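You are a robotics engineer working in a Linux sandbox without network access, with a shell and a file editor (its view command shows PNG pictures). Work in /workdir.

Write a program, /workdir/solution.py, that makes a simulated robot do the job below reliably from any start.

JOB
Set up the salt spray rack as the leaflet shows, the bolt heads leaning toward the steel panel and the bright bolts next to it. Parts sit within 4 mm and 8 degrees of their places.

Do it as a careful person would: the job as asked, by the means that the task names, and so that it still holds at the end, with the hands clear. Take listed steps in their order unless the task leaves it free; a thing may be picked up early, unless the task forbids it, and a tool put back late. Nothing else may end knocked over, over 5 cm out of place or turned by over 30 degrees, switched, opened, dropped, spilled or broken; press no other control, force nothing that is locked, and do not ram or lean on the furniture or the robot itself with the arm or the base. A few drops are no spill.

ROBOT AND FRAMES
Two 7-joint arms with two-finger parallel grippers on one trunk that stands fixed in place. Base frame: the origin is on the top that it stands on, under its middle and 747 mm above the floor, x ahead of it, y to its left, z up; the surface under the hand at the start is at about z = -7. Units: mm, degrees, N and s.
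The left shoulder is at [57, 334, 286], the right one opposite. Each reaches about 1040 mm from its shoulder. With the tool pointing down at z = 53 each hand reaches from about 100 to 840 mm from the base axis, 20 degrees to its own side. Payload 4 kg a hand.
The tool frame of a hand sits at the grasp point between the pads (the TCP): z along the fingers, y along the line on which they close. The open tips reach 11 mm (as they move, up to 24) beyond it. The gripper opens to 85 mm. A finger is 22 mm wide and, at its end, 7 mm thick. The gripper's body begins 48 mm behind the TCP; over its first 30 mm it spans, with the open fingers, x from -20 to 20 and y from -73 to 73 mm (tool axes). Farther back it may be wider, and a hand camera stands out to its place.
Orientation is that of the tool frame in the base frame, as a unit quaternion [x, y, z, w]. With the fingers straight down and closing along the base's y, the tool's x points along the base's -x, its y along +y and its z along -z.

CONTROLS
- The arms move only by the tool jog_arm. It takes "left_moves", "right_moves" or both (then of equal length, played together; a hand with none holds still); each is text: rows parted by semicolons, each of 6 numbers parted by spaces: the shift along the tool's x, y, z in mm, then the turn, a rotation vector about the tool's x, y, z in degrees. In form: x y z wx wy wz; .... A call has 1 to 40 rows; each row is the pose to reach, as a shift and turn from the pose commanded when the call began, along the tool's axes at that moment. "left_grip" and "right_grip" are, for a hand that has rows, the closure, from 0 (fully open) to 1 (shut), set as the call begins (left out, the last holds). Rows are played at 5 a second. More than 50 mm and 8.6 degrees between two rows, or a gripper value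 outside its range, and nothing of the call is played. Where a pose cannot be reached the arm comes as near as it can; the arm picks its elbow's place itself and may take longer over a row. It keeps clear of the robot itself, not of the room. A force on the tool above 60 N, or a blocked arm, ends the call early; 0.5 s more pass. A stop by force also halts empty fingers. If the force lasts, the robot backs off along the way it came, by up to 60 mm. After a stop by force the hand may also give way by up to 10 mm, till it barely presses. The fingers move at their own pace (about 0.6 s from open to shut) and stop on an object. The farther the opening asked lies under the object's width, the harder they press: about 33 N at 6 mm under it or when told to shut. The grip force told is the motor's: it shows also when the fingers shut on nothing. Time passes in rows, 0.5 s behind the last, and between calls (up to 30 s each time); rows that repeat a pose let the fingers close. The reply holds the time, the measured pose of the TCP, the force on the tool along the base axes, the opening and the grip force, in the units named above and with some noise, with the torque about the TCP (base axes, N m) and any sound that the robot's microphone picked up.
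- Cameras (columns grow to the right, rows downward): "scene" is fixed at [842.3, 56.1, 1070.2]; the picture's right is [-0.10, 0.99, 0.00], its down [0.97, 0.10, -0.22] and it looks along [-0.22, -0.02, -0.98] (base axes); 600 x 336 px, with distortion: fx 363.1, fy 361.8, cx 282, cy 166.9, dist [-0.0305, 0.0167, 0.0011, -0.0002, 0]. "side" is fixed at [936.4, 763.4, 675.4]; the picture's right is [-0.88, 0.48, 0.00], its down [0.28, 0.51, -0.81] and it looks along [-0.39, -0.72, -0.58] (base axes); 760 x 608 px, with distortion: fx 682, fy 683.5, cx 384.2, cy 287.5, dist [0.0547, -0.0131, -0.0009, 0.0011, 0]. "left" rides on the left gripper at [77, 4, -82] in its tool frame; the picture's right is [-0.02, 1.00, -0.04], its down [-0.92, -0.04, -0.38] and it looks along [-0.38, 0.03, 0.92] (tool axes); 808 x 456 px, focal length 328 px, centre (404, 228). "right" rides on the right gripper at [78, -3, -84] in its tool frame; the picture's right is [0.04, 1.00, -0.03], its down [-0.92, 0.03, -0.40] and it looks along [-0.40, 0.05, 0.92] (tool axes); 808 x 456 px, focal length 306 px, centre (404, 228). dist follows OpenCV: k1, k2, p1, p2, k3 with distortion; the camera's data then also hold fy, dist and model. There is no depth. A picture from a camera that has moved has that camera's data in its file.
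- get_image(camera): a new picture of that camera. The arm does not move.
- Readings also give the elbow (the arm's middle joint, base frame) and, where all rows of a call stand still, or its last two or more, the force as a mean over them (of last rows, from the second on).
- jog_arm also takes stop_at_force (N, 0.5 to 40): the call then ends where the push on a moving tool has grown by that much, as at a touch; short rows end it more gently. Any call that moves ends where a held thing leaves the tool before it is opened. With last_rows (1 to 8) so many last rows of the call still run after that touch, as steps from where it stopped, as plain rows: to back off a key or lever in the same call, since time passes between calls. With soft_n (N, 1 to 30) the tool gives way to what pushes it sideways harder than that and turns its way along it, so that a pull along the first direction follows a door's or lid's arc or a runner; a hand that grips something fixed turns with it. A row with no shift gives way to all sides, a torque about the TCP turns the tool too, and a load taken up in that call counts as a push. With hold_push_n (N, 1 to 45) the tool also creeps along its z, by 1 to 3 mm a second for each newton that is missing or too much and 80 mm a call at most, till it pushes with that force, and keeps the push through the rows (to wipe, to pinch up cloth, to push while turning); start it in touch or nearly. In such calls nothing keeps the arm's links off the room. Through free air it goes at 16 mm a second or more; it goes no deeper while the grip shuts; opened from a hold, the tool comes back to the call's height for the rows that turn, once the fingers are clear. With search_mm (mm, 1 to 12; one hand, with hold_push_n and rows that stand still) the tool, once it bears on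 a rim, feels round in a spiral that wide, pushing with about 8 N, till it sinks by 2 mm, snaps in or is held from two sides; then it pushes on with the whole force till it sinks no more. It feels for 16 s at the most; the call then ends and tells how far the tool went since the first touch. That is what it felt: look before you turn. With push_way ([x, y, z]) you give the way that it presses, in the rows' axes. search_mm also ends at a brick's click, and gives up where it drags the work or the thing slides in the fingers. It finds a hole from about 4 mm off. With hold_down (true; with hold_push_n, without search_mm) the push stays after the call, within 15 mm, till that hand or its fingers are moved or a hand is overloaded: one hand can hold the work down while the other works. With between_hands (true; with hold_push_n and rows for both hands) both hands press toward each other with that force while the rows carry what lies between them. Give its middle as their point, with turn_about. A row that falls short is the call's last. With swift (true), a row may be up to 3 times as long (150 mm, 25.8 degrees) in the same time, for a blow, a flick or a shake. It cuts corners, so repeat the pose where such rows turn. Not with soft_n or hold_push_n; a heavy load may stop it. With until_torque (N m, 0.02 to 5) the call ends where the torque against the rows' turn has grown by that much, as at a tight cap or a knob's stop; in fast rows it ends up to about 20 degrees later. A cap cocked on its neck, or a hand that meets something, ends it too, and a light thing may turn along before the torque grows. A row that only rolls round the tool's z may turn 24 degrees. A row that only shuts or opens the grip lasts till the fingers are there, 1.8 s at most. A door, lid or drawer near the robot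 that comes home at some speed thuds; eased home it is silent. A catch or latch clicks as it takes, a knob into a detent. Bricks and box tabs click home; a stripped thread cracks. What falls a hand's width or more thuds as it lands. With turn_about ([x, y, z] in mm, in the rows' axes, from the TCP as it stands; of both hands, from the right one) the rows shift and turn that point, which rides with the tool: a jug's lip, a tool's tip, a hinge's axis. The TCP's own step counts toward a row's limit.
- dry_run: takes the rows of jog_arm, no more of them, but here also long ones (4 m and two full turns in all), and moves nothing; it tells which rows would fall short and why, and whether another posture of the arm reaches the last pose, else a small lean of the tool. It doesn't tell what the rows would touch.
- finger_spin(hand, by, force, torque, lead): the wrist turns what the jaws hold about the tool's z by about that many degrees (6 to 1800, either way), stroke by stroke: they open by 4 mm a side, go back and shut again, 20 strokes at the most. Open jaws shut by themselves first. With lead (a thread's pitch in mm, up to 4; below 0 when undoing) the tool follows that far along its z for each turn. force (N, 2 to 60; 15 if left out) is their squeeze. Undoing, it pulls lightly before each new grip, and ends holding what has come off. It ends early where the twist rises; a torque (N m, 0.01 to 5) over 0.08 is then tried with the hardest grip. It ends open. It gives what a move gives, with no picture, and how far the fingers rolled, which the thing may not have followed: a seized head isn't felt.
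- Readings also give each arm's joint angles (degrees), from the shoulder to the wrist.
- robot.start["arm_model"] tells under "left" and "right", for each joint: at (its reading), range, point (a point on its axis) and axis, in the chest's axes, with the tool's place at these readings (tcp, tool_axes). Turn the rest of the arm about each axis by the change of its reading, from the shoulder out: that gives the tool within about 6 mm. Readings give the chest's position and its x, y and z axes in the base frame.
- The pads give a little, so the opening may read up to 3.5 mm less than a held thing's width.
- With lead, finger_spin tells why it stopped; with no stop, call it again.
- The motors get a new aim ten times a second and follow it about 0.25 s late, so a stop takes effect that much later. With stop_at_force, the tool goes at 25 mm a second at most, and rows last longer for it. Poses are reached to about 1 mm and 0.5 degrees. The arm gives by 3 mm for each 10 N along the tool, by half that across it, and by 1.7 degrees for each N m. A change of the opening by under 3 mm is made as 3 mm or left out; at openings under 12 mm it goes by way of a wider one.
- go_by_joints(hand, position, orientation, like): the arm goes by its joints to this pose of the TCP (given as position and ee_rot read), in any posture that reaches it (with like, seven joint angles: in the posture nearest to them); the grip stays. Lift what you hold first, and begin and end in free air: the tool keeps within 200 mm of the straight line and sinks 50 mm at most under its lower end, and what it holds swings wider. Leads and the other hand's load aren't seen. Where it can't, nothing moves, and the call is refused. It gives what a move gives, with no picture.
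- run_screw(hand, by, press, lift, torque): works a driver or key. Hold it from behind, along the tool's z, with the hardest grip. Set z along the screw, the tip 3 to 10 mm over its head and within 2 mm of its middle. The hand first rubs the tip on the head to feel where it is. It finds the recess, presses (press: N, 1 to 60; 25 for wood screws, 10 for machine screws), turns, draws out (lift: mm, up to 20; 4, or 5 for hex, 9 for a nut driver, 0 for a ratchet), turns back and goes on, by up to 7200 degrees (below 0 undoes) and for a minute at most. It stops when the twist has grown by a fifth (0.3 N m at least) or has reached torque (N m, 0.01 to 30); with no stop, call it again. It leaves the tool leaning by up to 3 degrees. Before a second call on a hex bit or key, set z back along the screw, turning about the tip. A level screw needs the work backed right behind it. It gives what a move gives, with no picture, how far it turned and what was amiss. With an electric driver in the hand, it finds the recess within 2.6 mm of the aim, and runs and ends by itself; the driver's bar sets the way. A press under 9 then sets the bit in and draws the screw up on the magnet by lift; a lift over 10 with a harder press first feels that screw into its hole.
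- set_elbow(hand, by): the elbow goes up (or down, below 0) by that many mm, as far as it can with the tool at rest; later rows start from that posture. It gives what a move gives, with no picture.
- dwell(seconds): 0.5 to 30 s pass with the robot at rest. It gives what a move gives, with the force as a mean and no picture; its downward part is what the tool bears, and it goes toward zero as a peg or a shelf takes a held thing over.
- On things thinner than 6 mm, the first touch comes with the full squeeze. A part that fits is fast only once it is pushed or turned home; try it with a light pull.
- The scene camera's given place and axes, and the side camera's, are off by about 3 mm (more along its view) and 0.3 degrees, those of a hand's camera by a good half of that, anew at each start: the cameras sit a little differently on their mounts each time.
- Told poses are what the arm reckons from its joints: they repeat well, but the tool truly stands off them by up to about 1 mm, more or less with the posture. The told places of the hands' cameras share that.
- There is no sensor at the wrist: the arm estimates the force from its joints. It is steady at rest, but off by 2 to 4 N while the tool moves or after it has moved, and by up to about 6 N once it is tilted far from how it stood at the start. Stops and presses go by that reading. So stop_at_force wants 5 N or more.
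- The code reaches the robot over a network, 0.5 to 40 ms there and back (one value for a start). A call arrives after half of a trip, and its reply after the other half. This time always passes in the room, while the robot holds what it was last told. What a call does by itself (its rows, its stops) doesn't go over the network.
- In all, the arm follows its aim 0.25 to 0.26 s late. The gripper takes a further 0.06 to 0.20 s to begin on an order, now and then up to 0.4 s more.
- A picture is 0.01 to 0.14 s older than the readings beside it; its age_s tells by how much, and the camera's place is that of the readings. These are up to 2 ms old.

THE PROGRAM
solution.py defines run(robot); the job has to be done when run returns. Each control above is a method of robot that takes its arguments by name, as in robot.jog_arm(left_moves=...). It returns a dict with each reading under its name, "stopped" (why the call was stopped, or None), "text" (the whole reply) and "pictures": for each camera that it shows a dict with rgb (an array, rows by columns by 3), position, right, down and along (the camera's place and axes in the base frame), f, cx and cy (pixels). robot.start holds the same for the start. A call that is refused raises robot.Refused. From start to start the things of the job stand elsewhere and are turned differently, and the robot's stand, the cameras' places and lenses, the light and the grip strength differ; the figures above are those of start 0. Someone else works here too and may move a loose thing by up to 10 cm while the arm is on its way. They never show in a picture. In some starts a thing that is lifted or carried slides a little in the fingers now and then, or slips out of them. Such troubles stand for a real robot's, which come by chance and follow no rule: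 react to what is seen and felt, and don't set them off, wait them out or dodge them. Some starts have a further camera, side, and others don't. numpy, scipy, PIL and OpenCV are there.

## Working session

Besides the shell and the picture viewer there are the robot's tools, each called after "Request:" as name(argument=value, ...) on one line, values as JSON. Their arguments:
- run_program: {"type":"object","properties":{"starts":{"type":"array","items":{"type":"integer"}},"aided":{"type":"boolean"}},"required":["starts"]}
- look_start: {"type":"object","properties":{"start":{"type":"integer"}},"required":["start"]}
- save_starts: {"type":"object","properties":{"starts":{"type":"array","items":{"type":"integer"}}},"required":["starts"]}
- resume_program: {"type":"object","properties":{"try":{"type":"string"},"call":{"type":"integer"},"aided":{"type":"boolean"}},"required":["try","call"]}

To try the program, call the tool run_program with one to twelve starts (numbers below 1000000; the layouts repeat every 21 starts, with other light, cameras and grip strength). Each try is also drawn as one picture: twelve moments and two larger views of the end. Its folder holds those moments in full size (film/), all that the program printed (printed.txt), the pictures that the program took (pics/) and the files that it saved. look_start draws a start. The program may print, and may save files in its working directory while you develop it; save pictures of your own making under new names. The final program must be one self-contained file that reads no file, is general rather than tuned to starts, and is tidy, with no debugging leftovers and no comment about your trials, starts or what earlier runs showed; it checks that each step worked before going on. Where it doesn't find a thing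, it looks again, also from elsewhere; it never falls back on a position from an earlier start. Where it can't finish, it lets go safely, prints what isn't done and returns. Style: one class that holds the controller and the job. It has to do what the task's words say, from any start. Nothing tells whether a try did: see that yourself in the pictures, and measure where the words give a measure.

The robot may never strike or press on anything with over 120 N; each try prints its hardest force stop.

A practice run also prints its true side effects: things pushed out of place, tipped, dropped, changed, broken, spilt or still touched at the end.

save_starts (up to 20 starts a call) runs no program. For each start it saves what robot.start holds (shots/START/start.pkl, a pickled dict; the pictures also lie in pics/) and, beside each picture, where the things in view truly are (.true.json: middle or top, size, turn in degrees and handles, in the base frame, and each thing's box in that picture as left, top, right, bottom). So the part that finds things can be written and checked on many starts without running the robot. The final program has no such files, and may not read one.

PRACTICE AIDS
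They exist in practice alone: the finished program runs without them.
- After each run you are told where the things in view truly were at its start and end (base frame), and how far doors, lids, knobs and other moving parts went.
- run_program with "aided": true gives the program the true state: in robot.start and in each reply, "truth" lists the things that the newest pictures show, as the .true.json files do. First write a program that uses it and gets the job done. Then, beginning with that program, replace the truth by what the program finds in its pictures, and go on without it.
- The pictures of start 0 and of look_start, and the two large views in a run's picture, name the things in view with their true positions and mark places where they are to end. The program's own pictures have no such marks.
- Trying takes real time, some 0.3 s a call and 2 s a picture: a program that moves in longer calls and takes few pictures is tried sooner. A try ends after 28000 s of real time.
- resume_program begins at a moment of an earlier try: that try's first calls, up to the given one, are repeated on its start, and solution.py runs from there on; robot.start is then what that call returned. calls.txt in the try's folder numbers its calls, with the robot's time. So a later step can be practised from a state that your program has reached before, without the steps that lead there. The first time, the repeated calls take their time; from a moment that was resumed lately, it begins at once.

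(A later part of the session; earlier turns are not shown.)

```bash
cd /workdir && cat src/h_control.py
```

```text
# ---------------------------------------------------------------- the robot at work

TOUCH = 8.0
SLIDE = 1.8
SHOVE = 30.0
MAX_SETBACKS, MAX_KNOCKS = 8, 3


class RackBuilder:
    """Drives the arms, keeps a model of the bench up to date and puts the rack together."""

    def __init__(self, robot):
        self.robot = robot
        self.state = dict(robot.start)
        self.aim = {hand: self.reading(hand) for hand in HANDS}
        self.aim_checks = {hand: 1 for hand in HANDS}
        self.true_to_told = {hand: np.eye(4) for hand in HANDS}
        self.fixed_cameras = [name for name in robot.start["pictures"] if name not in HANDS]
        self.brackets, self.mounts, self.greys = {}, {}, {}
        self.kit, self.base_on_kit, self.scale = np.eye(4), np.eye(4), USUAL_SCALE
        self.fixtures, self.keep_out = [], []
        self.posts = [(robot_posts(), np.eye(4))]
        self.kinds, self.parts = {}, []
        self.load, self.errand = None, []
        self.last_seen = []
        self.setbacks, self.knocks = Counter(), 0

    # ------------------------------------------------------------ moving

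    def reading(self, hand):
        pose = shift(*self.state[hand + "_position"])
        pose[:3, :3] = Rotation.from_quat(self.state[hand + "_ee_rot"]).as_matrix()
        return pose

    def opening(self, hand):
        return float(np.clip(self.state[hand + "_grip_width"], 0, FULL_WIDTH))

    def roll(self, hand):
        return self.state[hand + "_joint angles"][6]

    def tool(self, hand):
        return inverse(self.true_to_told[hand]) @ self.aim[hand]

    def jog(self, hand, goals, **options):
        """One call that moves a hand through poses as the arm tells them; true if it got there."""
        rows = [to_step(inverse(self.aim[hand]) @ goal) for goal in goals]
        options[hand + "_moves"] = "; ".join(" ".join(f"{value:.3f}" for value in row) for row in rows)
        try:
            self.state.update(self.robot.jog_arm(**options))
        except self.robot.Refused:
            return False
        miss = to_step(inverse(goals[-1]) @ self.reading(hand))
        arrived = not self.state["stopped"] and length(miss[:3]) < 5 and length(miss[3:]) < 2.5
        # Rows count from the commanded pose, which the readings give only on average and in free air.
        known = arrived and "hold_push_n" not in options
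        self.aim_checks[hand] = min(self.aim_checks[hand] + 1, 6) if known else 1
        share = 0 if known and "stop_at_force" in options else 1 / self.aim_checks[hand]
        self.aim[hand] = goals[-1] @ to_pose(share * miss)
        logmove(self, hand, rows, miss, options)  #dev
        return arrived

    def play(self, hand, path, width=None, **options):
        if width is not None:
            options[hand + "_grip"] = float(np.clip(1 - width / FULL_WIDTH, 0, 1))
        path = lines_through(self.aim[hand], [self.true_to_told[hand] @ pose for pose in path], ROW_SHIFT + 4)
        return all(self.jog(hand, path[first:first + 20], **options) for first in range(0, len(path), 20))

    def move(self, hand, goal, pace=ROW_SHIFT, **options):
        return self.play(hand, line(self.tool(hand), goal, pace) + [goal], **options)

    def set_opening(self, hand, width):
        self.play(hand, [self.tool(hand)] * 3, width)

    def holds(self, hand):
        return self.load is not None and self.load.hand == hand

    def hand_body(self, hand):
        return gripper(round(self.opening(hand))), self.tool(hand)

    def bodies(self, without=()):
        """Everything known on the bench, as shapes with their poses: first the ground, the base and the holders."""
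        absent = {*map(id, without), id(self.load and self.load.part)}
        parts = [(part.kind.shape, part.pose) for part in self.parts if id(part) not in absent]
        return self.fixtures + self.posts + self.keep_out + parts

    def route(self, hand, goal, width):
        """Up, across at the lowest height that clears everything, and down."""
        start, bodies = self.tool(hand), self.bodies()
        known = self.parts and not any(map(self.missing, STEPS)) and min(map(self.floor_under, (start, goal))) >= 0
        if length((goal - start)[:2, 3]) > 80 and (self.knocks or not known):
            bodies.append(blanket(100 + 80 * self.knocks))
        routes = []
        for height in np.arange(min(start[2, 3], goal[2, 3], 400), 460, 15):
            ends = [shift(z=max(height - pose[2, 3], 0)) @ pose for pose in (start, goal)]
            across = [eased(hand, pose) for pose in ends[:1] + sweep(hand, *ends, self.roll(hand))]
            fine = lines_through(across[0], across, 25)
            gap = room(hand, fine, max(width or 0, self.opening(hand)), bodies, 20)
            if self.holds(hand):
                carried = np.vstack([apply(tool @ self.load.grip, self.load.part.kind.shape.skin) for tool in fine])
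                gap = min(gap, distances(carried, bodies, 20).min())
            routes.append((gap, ends, across))
            if gap >= 20:
                break
        _, ends, across = max(routes, key=lambda route: route[0])
        return [eased(hand, pose) for pose in line(start, ends[0], 25) + across[1:] + line(ends[1], goal, 25)] + [goal]

    def travel(self, hand, goal, width=None):
        """Takes a hand to a pose, once the other is out of the way unless that one holds a part."""
        if not self.holds(OTHER[hand]):
            self.park(OTHER[hand])
        return self.reach(hand, goal, width)

    def reach(self, hand, goal, width=None):
        """Follows a route; an arm that falls short tries again from a better posture."""
        for attempt in range(3):
            if attempt == 2:
                self.unwind(hand)
            elif attempt or not self.load:
                self.raise_elbow(hand)
            if self.play(hand, self.route(hand, goal, width), width):
                return True
            if self.state["stopped"]:
                self.knocks += not self.holds(hand) or self.still_holding()
            if self.state["stopped"] or "other arm" in self.state["text"]:
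                return False
        return False

    def repose(self, control, hand, **arguments):
        try:
            self.state.update(control(hand=hand, **arguments))
        except self.robot.Refused:
            return
        log('   REPOSE', hand, arguments.get('by'), to_step(inverse(self.aim[hand]) @ self.reading(hand)), self.state[hand + "_joint angles"], posture(hand, self.reading(hand)).elbow[2] - self.state[hand + "_elbow"][2])  #dev
        self.aim[hand], self.aim_checks[hand] = self.reading(hand), 1

    def raise_elbow(self, hand):
        """The plans count on the elbow being on top, but it sinks as the wrist rolls."""
        sag = posture(hand, self.reading(hand)).elbow[2] - self.state[hand + "_elbow"][2]
        if sag > 15:
            self.repose(self.robot.set_elbow, hand, by=float(sag))

    def unwind(self, hand):
        """Frees an arm that is caught at its joints' ends by going, high up, to its parking posture."""
        if self.move(hand, eased(hand, placed(self.tool(hand), [*self.tool(hand)[:2, 3], 380])), stop_at_force=20) \
                or self.tool(hand)[2, 3] > 320:
            goal = parking(hand)
            self.repose(self.robot.go_by_joints, hand, position=goal[:3, 3].tolist(),
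                        orientation=Rotation.from_matrix(goal[:3, :3]).as_quat().tolist(), like=PARKED_JOINTS)

    def park(self, hand):
        if length((self.tool(hand) - parking(hand))[:3, 3]) > 30:
            self.reach(hand, parking(hand))

    # ------------------------------------------------------------ seeing

    def take_view(self, camera, picture=None):
        view = make_view(picture or self.robot.get_image(camera=camera)["pictures"][camera])
        if camera not in self.brackets:
            self.brackets[camera] = inverse(self.reading(camera)) @ view.pose if camera in HANDS else np.eye(4)
            self.mounts[camera], self.greys[camera] = self.brackets[camera], tint(np.full(3, 140.0))
        view.camera, view.grey, view.told = camera, self.greys[camera], view.pose @ inverse(self.brackets[camera])
        view.carrier, view.pose = view.told, view.told @ self.mounts[camera]
        hands = [self.hand_body(hand) for hand in HANDS if hand != camera and not self.holds(hand)]
        if camera in HANDS:
            hands.append((gripper(round(self.opening(camera))).fingers, view.carrier))
        view.clear[silhouette(view, hands, 3)] = 0
        view.number = self.robot.count  #dev
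        return view

    def look(self, hand):
        """A picture from a hand, with the arm's small error taken out by the kit's own edges."""
        def arm_error():
            return fit(self.fixtures, view.told, [1.2] * 3 + [0.05] * 3, [view], others, (7, 5, 3, 2, 2))

        view = self.take_view(hand)
        others = self.bodies()[len(self.fixtures):] + [self.hand_body(OTHER[hand])]
        if self.load:
            others.append((self.load.part.kind.shape, self.tool(self.load.hand) @ self.load.grip))
        if self.parts:
            self.follow_base(view, others)
        found = arm_error()
        doubtful = found.counts.sum() > 150 and (found.match < 0.68 or length(found.step[:3]) > SLIDE)
        if self.parts and doubtful and self.follow_kit(view, others, found.match - 0.02):
            found = arm_error()
        self.true_to_told[hand] = found.motion
        view.carrier = inverse(found.motion) @ view.told
        view.pose = view.carrier @ self.mounts[hand]
        logview(self, view, found)  #dev
        return view

    def go_to_see(self, target, earlier=(), hands=HANDS, distance=300, side=Z):
        """Points a hand's camera at a place, from about a side but not as in earlier views; gives that hand."""
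        options, bodies = [], self.bodies()
        holder = [body for hand in HANDS if self.holds(hand)
                  for body in (self.hand_body(hand), arm_body(hand, self.tool(hand)))]
        for tilt, bearing, back in product((8, 20, 32, 45, 58), range(0, 360, 30), (0, 60)):
            ray = (turn(z=bearing) @ turn(y=tilt))[:3, 2]
            eye = target + (distance + back) * ray
            novelty = min([angle(ray, view.pose[:3, 3] - target) for view in earlier], default=90)
            poor = max(38 - novelty, 0) / 10 + (angle(ray, side) / 45) ** 2 + back / 80
            poor += 3 * hidden([target + 60 * ray], eye, bodies + holder, 5)[0]
            for hand, yaw in product(hands, range(0, 360, 30)):
                tool = turn(z=yaw) @ FINGERS_DOWN
                tool = turn(*swing(tool[:3, :3] @ GAZE, -ray)) @ tool
                tool = placed(tool, eye - tool[:3, :3] @ self.mounts[hand][:3, 3])
                way = to_step(inverse(self.tool(hand)) @ tool)
                options.append((poor + strain(hand, tool) + length(way[:3]) / 1000 + length(way[3:]) / 300, hand, tool))
        for cost, hand, tool in sorted(options, key=lambda option: option[0]):
            if cost < np.inf and clears(hand, [tool], bodies, 25) and clears(hand, [tool], holder, 60):
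                if clears(hand, sweep(hand, self.tool(hand), tool, self.roll(hand))[::2], holder, 25):
                    return hand if self.travel(hand, tool, FULL_WIDTH) else None
        return None

    def views_of(self, target, count=2, hands=HANDS, **manner):
        views = []
        for _ in range(count):
            hand = self.go_to_see(target, views, hands, **manner) or self.go_to_see(target, views, **manner)
            views += [self.look(hand)] if hand else []
        return views

    # ------------------------------------------------------------ finding the kit

    def on_base(self, pose):
        """A pose on the rack's base at its nominal size, in the robot's frame."""
        return self.kit @ self.base_on_kit @ placed(pose, pose[:3, 3] * self.scale)

    def spot(self, x, y, z=20.0):
        return apply(self.kit, np.multiply((x, y, z), self.scale))

    def floor_under(self, pose):
        return floor_level(*(inverse(self.kit) @ pose)[:2, 3] / self.scale)

    def place_kit(self, kit, scale):
        self.kit, self.scale = kit, scale
        self.fixtures = [(finish(ground_shape(), scale), kit), (finish(base_shape(), scale), kit @ self.base_on_kit),
                         (finish(holders_shape(), scale), kit)]

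    def carry_along(self, motion, floor):
        """Moves the parts, and the places that a hand is bound for, that are over a floor which has slid."""
        for rider in self.parts + self.errand:
            if self.floor_under(rider.pose) >= floor:
                rider.pose = motion @ rider.pose

    def follow_base(self, view, others):
        """Checks whether the base has slid on the mat."""
        ground, base, holders = self.fixtures
        mat = fit([ground, holders], view.told, [3] * 3 + [0.1] * 3, [view], others + [base], (7, 5, 3, 2, 2))
        view, others = altered(view, pose=inverse(mat.motion) @ view.pose), others + [holders]
        unmoved = fit([base], base[1], [0.01] * 6, [view], others, [2])
        if min(mat.counts[0], unmoved.counts[0]) > 100 and unmoved.match < 0.6 < mat.match:
            found = fit_slide([base], view, others)
            log('   base?', found.step, found.match, unmoved.match)  #dev
            if found.match > max(unmoved.match + 0.2, 0.6) and length(found.step * (1, 1, 0, 0, 0, 2)) > SLIDE:
                self.carry_along(found.motion, BASE_LEVEL)
                self.base_on_kit = inverse(self.kit) @ found.motion @ base[1]
                self.place_kit(self.kit, self.scale)
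                log('  BASE MOVED', to_step(self.base_on_kit))  #dev

    def follow_kit(self, view, others, to_beat):
        """Checks whether the mat has slid on the table; true if so."""
        found = fit_slide(self.fixtures, view, others)
        log('   kit?', found.step, found.match, to_beat)  #dev
        if found.match < max(to_beat, 0.6) or length((found.motion @ view.told - view.told)[:3, 3]) < SLIDE:
            return False
        self.carry_along(found.motion, 0)
        self.place_kit(found.motion @ self.kit, self.scale)
        log('  KIT MOVED', found.step)  #dev
        return True

    def calibrate(self, views, reaches):
        """Fits the kit and the cameras to pictures; true if the kit's edges are then where they belong."""
        for hand in HANDS:
            self.mounts[hand] = fit_mount(self.brackets[hand], self.state[hand + "_grip_width"],
                                          [view for view in views if view.camera == hand])
        self.mounts.update({camera: np.eye(4) for camera in self.fixed_cameras})
        for view in views:
            view.carrier, view.pose = view.told, view.told @ self.mounts[view.camera]
        self.place_kit(*adjust(self.kit, self.scale, self.mounts, views, reaches))
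        match = fit(self.fixtures, self.kit, [0.1] * 6, views, reaches=[2]).match
        log('kit', to_step(self.kit), self.scale, match)  #dev
        return match > 0.3

    def balance_colours(self, views):
        base = np.array([self.spot(x, y, BASE_LEVEL) for x in range(-60, 80, 6) for y in range(-140, 141, 6)])
        for camera in {view.camera for view in views}:
            seen = [sample(view.rgb, pixels)[sample(view.clear, pixels) > 0]
                    for view in views if view.camera == camera for pixels in [project(view, base)]]
            if sum(map(len, seen)):
                self.greys[camera][:] = np.median(tint(np.vstack(seen)), axis=0)

    def find_kit(self):
        """Finds the kit and gives pictures of the whole bench, or none if the kit isn't seen."""
        views = [self.take_view(camera, picture) for camera, picture in self.robot.start["pictures"].items()]
        for ahead in (450, 300, 600):
            self.kit, self.scale = find_mat(views), USUAL_SCALE
            if self.calibrate(views, (14, 12, 10, 8, 6, 4, 3, 2)):
                self.keep_out = [(finish(leaflet_space()), self.kit)]
                for hand, (x, y, count) in product(HANDS, ((60, 70, 1), (170, 300, 2), (-30, 370, 2))):
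                    views += self.views_of(self.spot(x, y * SIDE[hand]), count, [hand])
                if self.calibrate(views, (8, 6, 4, 3, 2, 2)):
                    self.balance_colours(views)
                    return views
            self.keep_out = [blanket(270)]
            for hand in HANDS:
                views += self.views_of(np.array([ahead, 200 * SIDE[hand], 0]), 1, [hand], distance=450)
        return []

    # ------------------------------------------------------------ finding the parts

    def bench(self):
        """A grid of points on whatever a part could lie on."""
        x, y = np.meshgrid(np.arange(-400, 340, 4), np.arange(-660, 660, 4), indexing="ij")
        return apply(self.kit, np.dstack([x, y, floor_level(x, y)]) * self.scale)

    def is_real(self, kind, found, known):
        """Whether a fit is good enough, and lies inside nothing but a holder or a seat."""
        core = apply(found.pose, [point for _, point in kind.probes])
        held = any(length((found.pose - place)[:3, 3]) < 8 and angle(found.pose[:3, 2], place[:3, 2]) < 15
                   for place in self.places_for(kind))
        return found.quality > FAIR_MATCH and (held or np.mean(distances(core, known, 9) < -1) < 0.15)

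    def places_for(self, kind):
        seats = [self.seat_pose(*seat) for seat in self.open_seats() if seat[0] == kind.name]
        return seats + [self.kit @ home for home in kind.homes]

    def detect(self, kind, count, views):
        """Fits of up to so many parts of a kind, besides those already known."""
        known, found = self.bodies(), []
        views = [unexplained(view, known) for view in views]
        core = np.array([point for _, point in kind.probes])

        def starts():
            yield from [(place, 0) for place in self.places_for(kind)]
            poses = likely_poses(kind, colour_evidence(views, kind, known[1:2], known[2:]), self.bench(), self.kit)
            if kind.name == "leaflet":
                poses = [pose for pose in poses if length(pose[:3, 3] - self.spot(-250, 0)) < 220]
            yield from [(pose, 0) for pose in poses[:7 + 3 * count]]
            yield from [(each.pose, SHAKES) for each in sorted(tried, key=lambda each: -each.quality)[:count + 2]]
            yield from [(pose, SHAKES) for pose in poses[:count + 1]]

        tried = []
        for start, shakes in starts():
            result = fit_loose(kind, start, views, known, shakes)
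            tried.append(result)
            if result.quality > 0.28: log('   cand', kind.name, apply(inverse(self.kit) @ result.pose, kind.middle).round(), 'tilt', round(angle(result.pose[:3, 2], Z)), result.match, result.counts.sum(), shakes, result.quality, self.is_real(kind, result, known))  #dev
            rivals = [np.mean(distances(apply(result.pose, core), [(kind.shape, each.pose)], 9) < 3) > 0.2
                      for each in found]
            to_beat = max([each.quality for each, rival in zip(found, rivals) if rival], default=0)
            if result.quality > to_beat and self.is_real(kind, result, known):
                found = [each for each, rival in zip(found, rivals) if not rival] + [result]
            if sum(each.quality > SURE_MATCH for each in found) >= count:
                break
        return [each.pose for each in sorted(found, key=lambda each: -each.quality)[:count]]

    def missing(self, name):
        return len(STEPS.get(name, [0])) - sum(part.kind.name == name for part in self.parts)

    def find_parts(self, views):
        """Adds the missing parts that the views show, and gives those of them that lie about."""
        strays = []
        for name, kind in self.kinds.items():
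            for pose in self.detect(kind, self.missing(name), views) if self.missing(name) else ():
                part = Record(kind=kind, pose=pose, seat=None, failures=[], mouth_known=False)
                self.parts.append(part)
                if name in STEPS and not self.claim_seat(part):
                    strays.append(part)
        log('  missing', {name: self.missing(name) for name in self.kinds if self.missing(name)})  #dev
        return strays

    def confirm(self, part):
        """Takes a close look at a part that was found lying about, and gives the views."""
        kind, known = part.kind, self.bodies(without=[part])
        views = self.views_of(apply(part.pose, kind.middle), distance=200)
        found = views and fit_loose(kind, part.pose, [unexplained(view, known) for view in views], known, SHAKES)
        if found: log('   confirm', kind.name, apart(kind, part.pose, found.pose), found.match, found.counts, found.quality, 'tilt', angle(found.pose[:3, 2], Z))  #dev
        if found and self.is_real(kind, found, known):
            part.pose = found.pose
            self.claim_seat(part)
        else:
            self.forget(part)
        return views

    def settled(self, kind, pose):
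        """The pose put exactly on the floor or in the holder where it nearly rests, if it does."""
        local = inverse(self.kit) @ pose
        up = max((twin[:3, :3] @ rest[2, :3] for rest in kind.rests for twin in kind.twins), key=local[2, :3].dot)
        tilt, pivot = swing(local[:3, :3] @ up, Z), apply(local, kind.top if up[2] > 0.99 else kind.middle)
        local = shift(*pivot) @ turn(*tilt) @ shift(*-pivot) @ local
        floors = [home[2, 3] for home in kind.homes if length((home - local)[:2, 3]) < 5 and up[2] > 0.99]
        floors.append(floor_level(*pivot[:2] / self.scale) * self.scale)
        rise = floors[0] - apply(local, kind.shape.corners)[:, 2].min()
        if length(tilt) < (10 if up[2] > 0.99 else 2.5) and abs(rise) < 3.5:
            return self.kit @ shift(z=rise) @ local
        return None

    def follow(self, part, views):
        """Refines a part's pose from close views; false if it isn't where it was or hasn't its colour."""
        kind, others = part.kind, self.bodies(without=[part])
        pose, slack = self.settled(kind, part.pose), (2, 2, 0.2, 0.15, 0.15, 6)
        if pose is None:
            pose, slack = part.pose, (2, 2, 1, 2, 2, 6)
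        views = suited(views, kind, pose)
        found = fit([(kind.close_up, pose)], shift(*apply(pose, kind.middle)), slack, views, others, (7, 5, 3, 2, 2))
        colour = colour_match(kind, found.pose, views, others) if len(views) > 1 else 1
        log('   follow', kind.name, found.step, found.match, found.hits, found.counts, colour, 'settled' * (slack[2] < 1))  #dev
        if found.hits[-1] < FAIR_MATCH * found.counts[-1] or found.match < FAIR_MATCH or colour < 0.5:
            return False
        part.pose = found.pose
        return True

    def forget(self, part):
        self.parts = [each for each in self.parts if each is not part]

    def lose(self, part):
        """Forgets where a part is, and notes where to look for it."""
        log('  LOST', part.kind.name, apply(inverse(self.kit) @ part.pose, part.kind.middle).round(), part.seat, self.robot.count)  #dev
        self.forget(part)
        self.last_seen.append(apply(part.pose, part.kind.middle) * (1, 1, 0) + 40 * Z)

    def review(self, views):
        """Gives up every part that the views show clearly not to be where it was."""
        for part in [part for part in self.parts if part.kind.name in STEPS]:
            kind, others = part.kind, self.bodies(without=[part])
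            middle = apply(part.pose, kind.middle)
            near = [view for view in suited(views, kind, part.pose) if length(view.pose[:3, 3] - middle) < 400]
            if near:
                found = fit([(kind.shape, part.pose)], shift(*middle), (2, 2, 1, 2, 2, 6), near, others, (4, 3, 2))
                if found.counts.sum() > 40 and found.match < 0.5: log('   review', kind.name, part.seat, found.match, found.counts)  #dev
                if found.counts.sum() > 40 and found.match < 0.27:
                    self.lose(part)

    def search(self, spots, name=None):
        """Looks at places, one after the other, till the parts of a kind (or all) are found."""
        views, close_ups = [], []
        for spot in spots:
            fresh = self.views_of(spot)
            self.review(fresh)
            views = views[-6:] + fresh
            overviews = [self.take_view(camera) for camera in self.fixed_cameras]
            for _ in range(2 if fresh else 0):
                strays = self.find_parts(views + overviews + close_ups[-6:])
                close_ups += [view for part in strays for view in self.confirm(part)]
                if not strays:
                    break
            if not any(self.missing(each) for each in ([name] if name else STEPS)):
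                break
        self.last_seen = []

    def search_bench(self, name):
        places = ((-20, 40), (190, 100), (60, 260), (190, 420), (-20, 520), (-150, 330))
        self.search([self.spot(x, y * SIDE[hand]) for hand in HANDS for x, y in places], name)

    def find_mouth(self, tube):
        """Looks into both ends of a lying tube and turns its pose so that the open one is its top."""
        flips = np.eye(4), shift(*tube.kind.top) @ turn(y=180)
        views = [self.views_of(apply(end, tube.kind.top), 1, distance=170, side=end[:3, 2] + 0.3 * Z)
                 for end in (tube.pose @ flip for flip in flips)]
        if any(views) and self.follow(tube, sum(views, [])):
            scores = [sum(openness(tube.pose @ flip, self.scale, view) for view in seen)
                      for flip, seen in zip(flips, views)]
            log('   mouth', np.round(scores, 3))  #dev
            tube.pose, tube.mouth_known = tube.pose @ flips[np.argmax(scores)], True
        else:
            self.lose(tube)
```

```bash
cd /workdir && cat src/i_handle.py
```

```text
    # ------------------------------------------------------------ choosing a grasp

    def best_way(self, hand, grasp, poses, bodies, drop):
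        """The easiest of some equivalent poses of a part for a grasp, and how far short of it the hand must stay."""
        best = None
        for cost, pose in sorted(((effort(hand, pose @ grasp.tool), pose) for pose in poses), key=lambda way: way[0]):
            if cost >= (best.cost if best else np.inf):
                break
            for play in grasp.plays:
                short, gap = 0.0, finger_room(hand, pose @ grasp.tool, grasp.width, play, bodies)
                while gap < 1.2 and short + 1.5 - gap <= drop:
                    short += 1.5 - gap
                    tool = shift(*short * way_out(pose)) @ pose @ grasp.tool
                    gap = finger_room(hand, tool, grasp.width, play, bodies)
                total = cost + (1 - gap / 8) ** 2 + short / 20 + (grasp.plays[0] - play) / 6
                if gap > 0.3 and (not best or total < best.cost):
                    best = Record(cost=total, hand=hand, grasp=grasp, pose=pose, short=short, play=play)
                if not -4 < gap < 1.2:
                    break
        return best

    def ways(self, part, pose, like=None, drop=0.0, ignored=()):
        """How the hands can hold a part at a pose: any grasp that works, or one answer for each of some ways."""
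        bodies, poses = self.bodies(without=[part, *ignored]), [pose @ twin for twin in part.kind.twins]
        if like is not None:
            return [self.best_way(way.hand, way.grasp, poses, bodies, drop) for way in like]
        ways = [self.best_way(hand, grasp, poses, bodies, drop) for grasp in part.kind.grasps for hand in HANDS]
        return [way for way in ways if way]

    def pair(self, part, takes, puts):
        """The plan with the least strain and the most room, and not one that has failed."""
        def cost(take, put):
            failures = sum(hand == take.hand and grasp is take.grasp for hand, grasp in part.failures)
            # The hand that the panel faces should stay free: only that one can see how the panel is held.
            blind = (part.kind.name == "panel") * max(SIDE[take.hand] * self.kit[1, 0], 0)
            return take.grasp.cost + take.cost + put.cost + 1.5 * failures + 5 * blind

        plans = [Record(take=take, put=put, cost=cost(take, put)) for take, put in zip(takes, puts) if take and put]
        return min(plans, key=lambda plan: plan.cost, default=None)

    def spare_poses(self, part):
        """Free holders, and poses on free places of the mat (for a plate, of the base too), to set a part down in."""
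        kind, things = part.kind, self.bodies(without=[part])[1:]
        poses = [self.kit @ home for home in kind.homes
                 if distances(apply(self.kit @ home, kind.shape.skin), things[2:], 8).min() >= 8]
        grid = np.array([(x, y, floor_level(x, y) * (kind.name == "plate"))
                         for x, y in product(range(-40, 200, 10), range(-370, 371, 15))]) * self.scale
        for lay in (resting(kind, lay) for lay in kind.lays):
            # Over the base the points are raised, so that it doesn't count as an obstacle.
            points = grid[:, None] * (1, 1, 1.6) + apply(lay, kind.shape.skin[::2])
            free = distances(apply(self.kit, points.reshape(-1, 3)), things, 40).reshape(len(grid), -1).min(axis=1)
            free *= np.ptp(floor_level(*points.T[:2] / self.scale), axis=0) == 0
            while free.max() >= 8:
                poses.append(self.kit @ shift(*grid[free.argmax()]) @ lay)
                free *= length(grid - grid[free.argmax()]) > 110
        return poses

    def plan_stopover(self, part, takes, goal=None):
        """A plan that sets a part down elsewhere, if possible so that it can go on from there to a goal."""
        puts, best = self.ways(part, goal, drop=part.kind.drop) if goal is not None else [], None
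        for pose in self.spare_poses(part):
            elsewhere = self.load or min(apart(part.kind, pose @ twin, part.pose) for twin in part.kind.twins) > 20
            plan = elsewhere and self.pair(part, takes, self.ways(part, pose, takes, 1 if pose[2, 2] > 0.99 else 7))
            if plan and (not best or plan.cost < best.cost):
                onward = self.pair(part, self.ways(part, pose, puts), puts)
                plan.cost += onward.cost if onward else 20 + 20 * (length((pose - part.pose)[:2, 3]) < 150)
                best = plan if not best or plan.cost < best.cost else best
        return best

    def blocker(self, part):
        """The loose part that is most in the way of taking this one, if there is such a part."""
        loose = [other for other in self.parts if other is not part and other.kind.lays and not other.seat]
        takes = self.ways(part, part.pose, ignored=loose)
        if not (loose and takes):
            return None
        way = min(takes, key=lambda take: take.cost + take.grasp.cost)
        gaps = [finger_room(way.hand, way.pose @ way.grasp.tool, way.grasp.width, way.play,
                            [(other.kind.shape, other.pose)]) for other in loose]
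        return loose[np.argmin(gaps)] if min(gaps) < 1 else None

    def choose(self, parts, goal):
        """A part and a plan: straight to the goal, else by way of another place, else clearing the way first."""
        space = apply(goal, parts[0].kind.shape.skin)
        parts = [part for part in parts if distances(space, [(part.kind.shape, part.pose)], 9).min() < 5] or parts
        parts.sort(key=lambda part: length((part.pose - goal)[:2, 3]) + 200 * len(part.failures))
        options = []
        for part in parts:
            takes = self.ways(part, part.pose)
            plan = self.pair(part, takes, self.ways(part, goal, takes, part.kind.drop))
            if plan:
                return part, plan
            options.append((part, takes, goal))
        options += [(other, self.ways(other, other.pose), None) for other in map(self.blocker, parts) if other]
        for part, takes, target in options:
            plan = takes and self.plan_stopover(part, takes, target)
            if plan:
                log('  STOPOVER', part.kind.name, to_step(inverse(self.kit) @ plan.put.pose).round(), target is None)  #dev
                return part, plan
        return None, None

    def plan_shove(self, part):
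        """A hand and the ends of a stroke with which its shut fingers push a part toward free room."""
        bodies, points = self.bodies(without=[part]), apply(part.pose, part.kind.shape.skin)
        middle, chance = apply(part.pose, part.kind.middle), np.random.default_rng(sum(self.setbacks.values()))
        spots = np.array([(x, y, z) for x, y, _ in [middle, *chance.choice(points, 5)]
                          for z in (points[:, 2].max() - 6, middle[2] - 2)])
        strokes = []
        for bearing in range(0, 360, 10):
            axes = turn(z=bearing)[:3, :3]
            gaps = np.array([distances(points + axes @ (way, 0, 2), bodies[1:], 30) for way in (0, 10, 20, SHOVE)])
            gain = gaps[-1].mean() + 3 * min(gaps.min(), 0) + chance.uniform(0, 2)
            gain += 10 * (self.floor_under(shift(*middle + 70 * axes[:, 0])) >= 0)
            for spot, hand, yaw in product(spots, HANDS, range(0, 360, 90)):
                along, across, up = ((points - spot) @ axes).T
                struck = along[(np.abs(across) < 7) & (up > 2)]
                if len(struck):
                    ends = [eased(hand, tool_pose(spot + axes @ (struck.min() + way, 0, 0), np.zeros(3), bearing + yaw),
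                                  0.7) @ shift(z=-fingertip(0)) for way in (-16, SHOVE - 9)]
                    strokes.append((gain - length(spot - middle) / 15 - strain(hand, ends[0]), hand, *ends))
        for _, hand, start, end in sorted(strokes, key=lambda stroke: -stroke[0]):
            if (room(hand, line(shift(z=60) @ start, start, 20), 0, self.bodies(), 2) > 1
                    and room(hand, line(start, end, 8), 0, bodies, 2) > 1):
                return Record(hand=hand, start=start, end=end)
        return None

    # ------------------------------------------------------------ taking and setting down

    def shove(self, part):
        """Pushes a part that can't be gripped where it lies; afterwards it has to be found anew."""
        stroke = self.plan_shove(part)
        log('  NUDGE', part.kind.name, stroke and [apply(inverse(self.kit) @ p, fingertip(0) * Z).round() for p in (stroke.start, stroke.end)])  #dev
        if stroke and self.travel(stroke.hand, shift(z=50) @ stroke.start, 0):
            if self.move(stroke.hand, stroke.start, 6, stop_at_force=TOUCH):
                self.move(stroke.hand, stroke.end, 4, stop_at_force=TOUCH)
            self.move(stroke.hand, eased(stroke.hand, shift(z=80) @ self.tool(stroke.hand)), 15)
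        self.lose(part)

    def approach(self, part, way):
        """Looks at a part from two sides on the way in and puts the open fingers round it."""
        hand, grasp, views = way.hand, way.grasp, []
        width, above = grasp.width + way.play, eased(hand, part.pose @ grasp.tool @ shift(z=-LOOK_BACK))
        besides = [pose for pose in (above @ shift(y=50), above @ shift(y=-50))
                   if strain(hand, pose) < np.inf and room(hand, [pose], width, self.bodies(), 15) >= 15]
        if not self.travel(hand, max(besides, key=lambda pose: pose[2, 3], default=above), width):
            return False
        for backs in ((LOOK_BACK, LOOK_CLOSE, LOOK_CLOSE), (LOOK_CLOSE - 5,)):
            views.append(self.look(hand))
            if not self.follow(part, views):
                self.lose(part)
                return False
            if not self.play(hand, [eased(hand, part.pose @ grasp.tool @ shift(z=-back), 1) for back in backs]):
                return False
        return self.move(hand, part.pose @ grasp.tool, 5, stop_at_force=TOUCH + 2)

    def unwedged(self, part):
        """The part's pose, but in line with the slot if it leans in one: there it would jam when pulled."""
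        home = self.kit @ part.kind.homes[0] if part.kind.name == "panel" else part.pose
        local = inverse(home) @ part.pose
        if length(local[:3, 3]) > 6 or angle(local[:3, 2], Z) > 8:
            return part.pose
        return home @ shift(0, *local[1:3, 3]) @ turn(z=180 * (local[0, 0] < 0))

    def pick(self, part, way):
        """Grips a part and draws it out of wherever it stands."""
        hand, grasp = way.hand, way.grasp
        part.pose = way.pose
        if not self.approach(part, way):
            self.move(hand, self.tool(hand) @ shift(z=-LOOK_CLOSE), 12)
            return False
        off = to_step(inverse(self.reading(hand)) @ self.true_to_told[hand] @ part.pose @ grasp.tool)
        self.set_opening(hand, grasp.width - 10)
        grip = to_pose(off * (1, 0, 1, 0, 1, 0)) @ inverse(grasp.tool)
        self.load = Record(hand=hand, part=part, grip=grip, width=self.opening(hand), eyes=[hand], unseen=0)
        log('   gripped', grasp.width, self.opening(hand))  #dev
        if abs(self.load.width - grasp.width) > 5:
            self.release(way)
            self.lose(part)
            return False
        free = self.unwedged(part) @ inverse(part.pose) @ self.tool(hand)
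        out = way_out(free @ grip)
        self.play(hand, [shift(*rise * out) @ free for rise in (0, 0.5, 2, 5, 9, 14, 20, 28, 28)])
        return self.still_holding()

    def release(self, way):
        self.set_opening(way.hand, way.grasp.width + way.play)
        self.load = None
        self.play(way.hand, [eased(way.hand, self.tool(way.hand) @ shift(z=-back), 1) for back in (8, 18, 30, 45, 60, 60)])

    def held_pose(self):
        return inverse(self.true_to_told[self.load.hand]) @ self.reading(self.load.hand) @ self.load.grip

    def still_holding(self):
        """Whether the fingers still feel the part; one that has slipped out counts as lost."""
        load = self.load
        if load and self.opening(load.hand) < max(load.width - 6.5, 0.8):
            load.part.pose = self.held_pose()
            self.lose(load.part)
            self.load = None
        return self.load is not None

    def check_grip(self):
        """Measures how the part sits in the fingers and gives how far it has slid.

        If it isn't seen, that is infinity at first; after that the last known grip and touch have to do.
        """
        load, kind = self.load, self.load.part.kind
        views = [self.look(hand) for hand in load.eyes]
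        tool, pads = views[0].carrier, shift(z=fingertip(load.width) - 8)
        views = [without_background(view, self.bodies(), (kind.shape, tool @ load.grip)) for view in views]
        others = self.bodies() + [(gripper(round(load.width)).fingers, tool)]
        found = fit_held(kind, tool @ load.grip, tool @ pads, views, others)
        log('   grip', found.step, found.match, found.counts, 'SLID' * bool(found.slid > SLIDE))  #dev
        if found.match < FAIR_MATCH:
            load.unseen += 1
            return np.inf if load.unseen < 3 else 0
        # A small difference is more likely the picture's error than the fingers'.
        load.grip = pads @ to_pose(found.step * (1 if found.slid > SLIDE else 0.3 * len(views))) @ inverse(pads) @ load.grip
        return found.slid

    def call_watcher(self):
        """Brings the free hand's camera to see the held part from another side; true if it has just come."""
        load, watcher = self.load, OTHER[self.load.hand]
        if watcher in load.eyes:
            return False
        side = self.kit[:3, 0] + 0.6 * Z if load.part.kind.name == "panel" else Z + SIDE[watcher] * Y
        if self.go_to_see(self.held_pose()[:3, 3], hands=[watcher], side=side):
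            load.eyes.append(watcher)
        else:
            self.park(watcher)
        return watcher in load.eyes

    def as_held(self, way):
        """A way with the grasp as the part now sits in the fingers."""
        return altered(way, grasp=altered(way.grasp, tool=inverse(self.load.grip)))

    def adapt(self, way):
        """Fits a way to a part that has slid in the fingers; false if the hand would no longer have room."""
        kind, grasp = self.load.part.kind, self.as_held(way).grasp
        for twins in (UPRIGHT, kind.twins):
            better = self.best_way(way.hand, grasp, [way.pose @ twin for twin in twins], self.bodies(), kind.drop)
            if better:
                vars(way).update(vars(better))
                return True
        log('   NO WAY after slide')  #dev
        return False

    def over(self, way, height):
        return eased(way.hand, shift(*height * way_out(way.pose)) @ way.pose @ inverse(self.load.grip), 1.05)

    def line_up(self, way, entry, watched):
        """Brings the held part just over a place and makes sure how it sits in the fingers."""
        gap = 25
        for count in range(7):
            step = to_step(inverse(self.tool(way.hand)) @ self.over(way, entry + gap))
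            if length(step[:3]) > 35 or length(step[3:]) > 12:
                gap, self.load.eyes = 25, [way.hand]
                there = self.travel(way.hand, self.over(way, entry + gap))
            else:
                there = self.move(way.hand, self.over(way, entry + gap), 15, stop_at_force=TOUCH + 4)
            if not (self.still_holding() and there):
                return False
            slid = 0 if watched else self.check_grip()
            if (watched or slid > SLIDE) and (self.call_watcher() or watched):
                slid += self.check_grip()
            if slid > SLIDE and not self.adapt(way):
                return False
            if slid <= max(SLIDE, count) and gap < 25:
                return True
            gap = 25 if slid > 8 else 7
        return False

    def lower(self, way, entry):
        """Carries the held part over a place and lowers it in by sight and touch; true once it is there."""
        hand, kind = way.hand, self.load.part.kind

        def height():
            return (self.held_pose() - way.pose)[:3, 3] @ way_out(way.pose)

        def is_down():
            return height() < max(way.short + 2.5, min(kind.drop, entry / 2))

        for attempt in range(4):
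            if not (self.still_holding() and self.line_up(way, entry, attempt or kind.name == "panel")):
                return False
            self.move(hand, self.over(way, entry + 5))
            self.move(hand, self.over(way, way.short), max((entry + 5 - way.short) / 18, 2), stop_at_force=TOUCH)
            log('   down', height(), 'entry', entry, 'short', way.short)  #dev
            if self.still_holding() and attempt and not is_down() and height() < entry + 3:
                push = (-way_out(way.pose) @ self.tool(hand)[:3, :3]).tolist()
                self.play(hand, [self.tool(hand)] * 2, hold_push_n=10, search_mm=2 + attempt, push_way=push)
                log('   SEARCHED', height())  #dev
            if self.still_holding() and is_down():
                self.check_grip()
                off = apart(kind, self.held_pose(), shift(*height() * way_out(way.pose)) @ way.pose)
                log('   placed', height(), off)  #dev
                if is_down() and off < max(8, entry / 2):
                    return True
            if self.still_holding():
                self.move(hand, shift(*max(entry + 10 - height(), 25) * way_out(way.pose)) @ self.tool(hand), 6)
        return False

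    def set_down_anywhere(self, take):
        """Puts the held part on a spare place, or at worst straight down where it came from; gives the way taken."""
        part = self.load.part
        plan = self.plan_stopover(part, [self.as_held(take)])
        if plan:
            self.errand.append(plan.put)
            if self.lower(plan.put, 20):
                return plan.put
        if self.still_holding():
            self.travel(take.hand, shift(z=60) @ take.pose @ take.grasp.tool)
        if self.still_holding():
            lowest = apply(self.held_pose(), part.kind.shape.corners)[:, 2].min()
            self.move(take.hand, shift(z=self.kit[2, 3] - lowest) @ self.tool(take.hand), 5, stop_at_force=TOUCH)
        return take

    def transfer(self, part, plan):
        """Moves a part as planned and looks where it has come to rest."""
        part.failures.append((plan.take.hand, plan.take.grasp))
        self.errand, way = [plan.take, plan.put], plan.put
        if not self.pick(part, plan.take):
            return
        entry = part.kind.entry if self.seat_at(part.kind, way.pose) else 20
        if not self.lower(way, entry) and self.still_holding():
            way = self.set_down_anywhere(plan.take)
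        if self.still_holding():
            there = length((self.held_pose() - way.pose)[:3, 3]) < max(part.kind.drop, way.short) + 6
            part.pose, eyes = way.pose if there else self.held_pose(), self.load.eyes
            self.release(way)
            seen = self.follow(part, [self.look(hand) for hand in eyes])
            if not seen or (self.seat_at(part.kind, way.pose) and not self.claim_seat(part)):
                self.lose(part)

    # ------------------------------------------------------------ the job

    def seated(self):
        return {part.seat: part for part in self.parts if part.seat}

    def undone(self):
        return [(name, place) for name in STEPS for place in STEPS[name] if (name, place) not in self.seated()]

    def open_seats(self):
        """The empty seats of the leaflet's first unfinished step."""
        undone = self.undone()
        return [seat for seat in undone if seat[0] == undone[0][0]]

    def seat_pose(self, name, place):
        """Where a part belongs; place counts along the kit's y, for bars along its x."""
        if name.endswith("bolt"):
            bar = self.seated()["bar", 1 if name == "bright bolt" else -1]
            return bar.pose @ turn(y=SLOPE) @ shift(0, 48 * place * self.scale, -38 * self.scale) @ turn(z=90)
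        if name == "funnel":
            tube = self.seated()["tube", place]
            return placed(self.kit, apply(tube.pose, 84.2 * self.scale * Z))
        return self.on_base({"plate": shift(0, 85 * place, 4), "bar": shift(30 * place, 0, 82.8),
                             "panel": PANEL_CLIP @ shift(z=8.5), "tube": shift(0, 127 * place, 4)}[name])

    def seat_at(self, kind, pose):
        """The open seat that a part at a pose fills, if any."""
        for seat, twin in product(self.open_seats(), kind.twins):
            if seat[0] == kind.name:
                error = inverse(self.seat_pose(*seat)) @ pose @ twin
                if (length(apply(error, kind.top) - kind.top) < 4 and angle(error[:3, 2], Z) < 7.5
                        and angle(error[:3, 0], X) < 32):
                    return seat
        return None

    def claim_seat(self, part):
        """Notes that a part is seated, if it is; the seat then leaves it only a little play."""
        seat = self.seat_at(part.kind, part.pose)
        if seat:
            exact = self.seat_pose(*seat)
            log('  SEATED', seat, apply(inverse(exact) @ part.pose, part.kind.top) - part.kind.top, round(angle(exact[:3, 2], part.pose[:3, 2]), 1), self.robot.count)  #dev
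            part.seat, part.pose = seat, exact @ shift(*0.7 * np.clip((inverse(exact) @ part.pose)[:2, 3], -1, 1))
        return seat

    def advance(self):
        """Does the next thing toward the first empty seat."""
        name, place = self.open_seats()[0]
        loose = [part for part in self.parts if part.kind.name == name and not part.seat]
        for part in loose:
            if name == "tube" and not part.mouth_known and abs(part.pose[2, 2]) < 0.7:
                return self.find_mouth(part)
        part, plan = self.choose(loose, self.seat_pose(name, place)) if loose else (None, None)
        log('==', name, place, self.robot.count, plan and (plan.take.hand, 'costs', np.round([plan.take.grasp.cost, plan.take.cost, plan.put.cost], 2), 'short', round(plan.put.short), 'lean', [round(angle((w.pose @ w.grasp.tool)[:3, 2], -Z)) for w in (plan.take, plan.put)]))  #dev
        if plan:
            self.transfer(part, plan)
        elif self.missing(name):
            self.search_bench(name)
            self.setbacks[name, place] += 3 * self.missing(name)
        else:
            self.shove(loose[0])

    def inspect(self):
        """Looks over the finished rack from the panel's side and from behind."""
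        sides = [sign * self.kit[:3, 0] + 2 * Z for sign in (1, -1)]
        self.review([view for side in sides for view in self.views_of(self.spot(20, 0, 90), 1, side=side)])
        self.search(self.last_seen)

    def work(self):
        """Fills the seats in the leaflet's order till all are filled or one keeps failing."""
        while self.undone() and self.setbacks[self.undone()[0]] < MAX_SETBACKS and self.knocks < MAX_KNOCKS:
            checkpoint(self)  #dev
            self.setbacks[self.undone()[0]] += 1
            self.advance()
            if self.last_seen:
                self.search(self.last_seen * 2)
            if not self.undone():
                self.inspect()

    def build(self):
        views = self.find_kit()
        if views:
            self.kinds, keep_out, self.keep_out = part_kinds(self.scale), self.keep_out, []
            self.find_parts(views)
            if self.missing("leaflet"):
                self.keep_out = keep_out
            self.work()
        for hand in HANDS:
            self.park(hand)
        if self.undone():
            print("Not in the rack:", ", ".join(name for name, _ in self.undone()))


def run(robot):
    RackBuilder(robot).build()
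```

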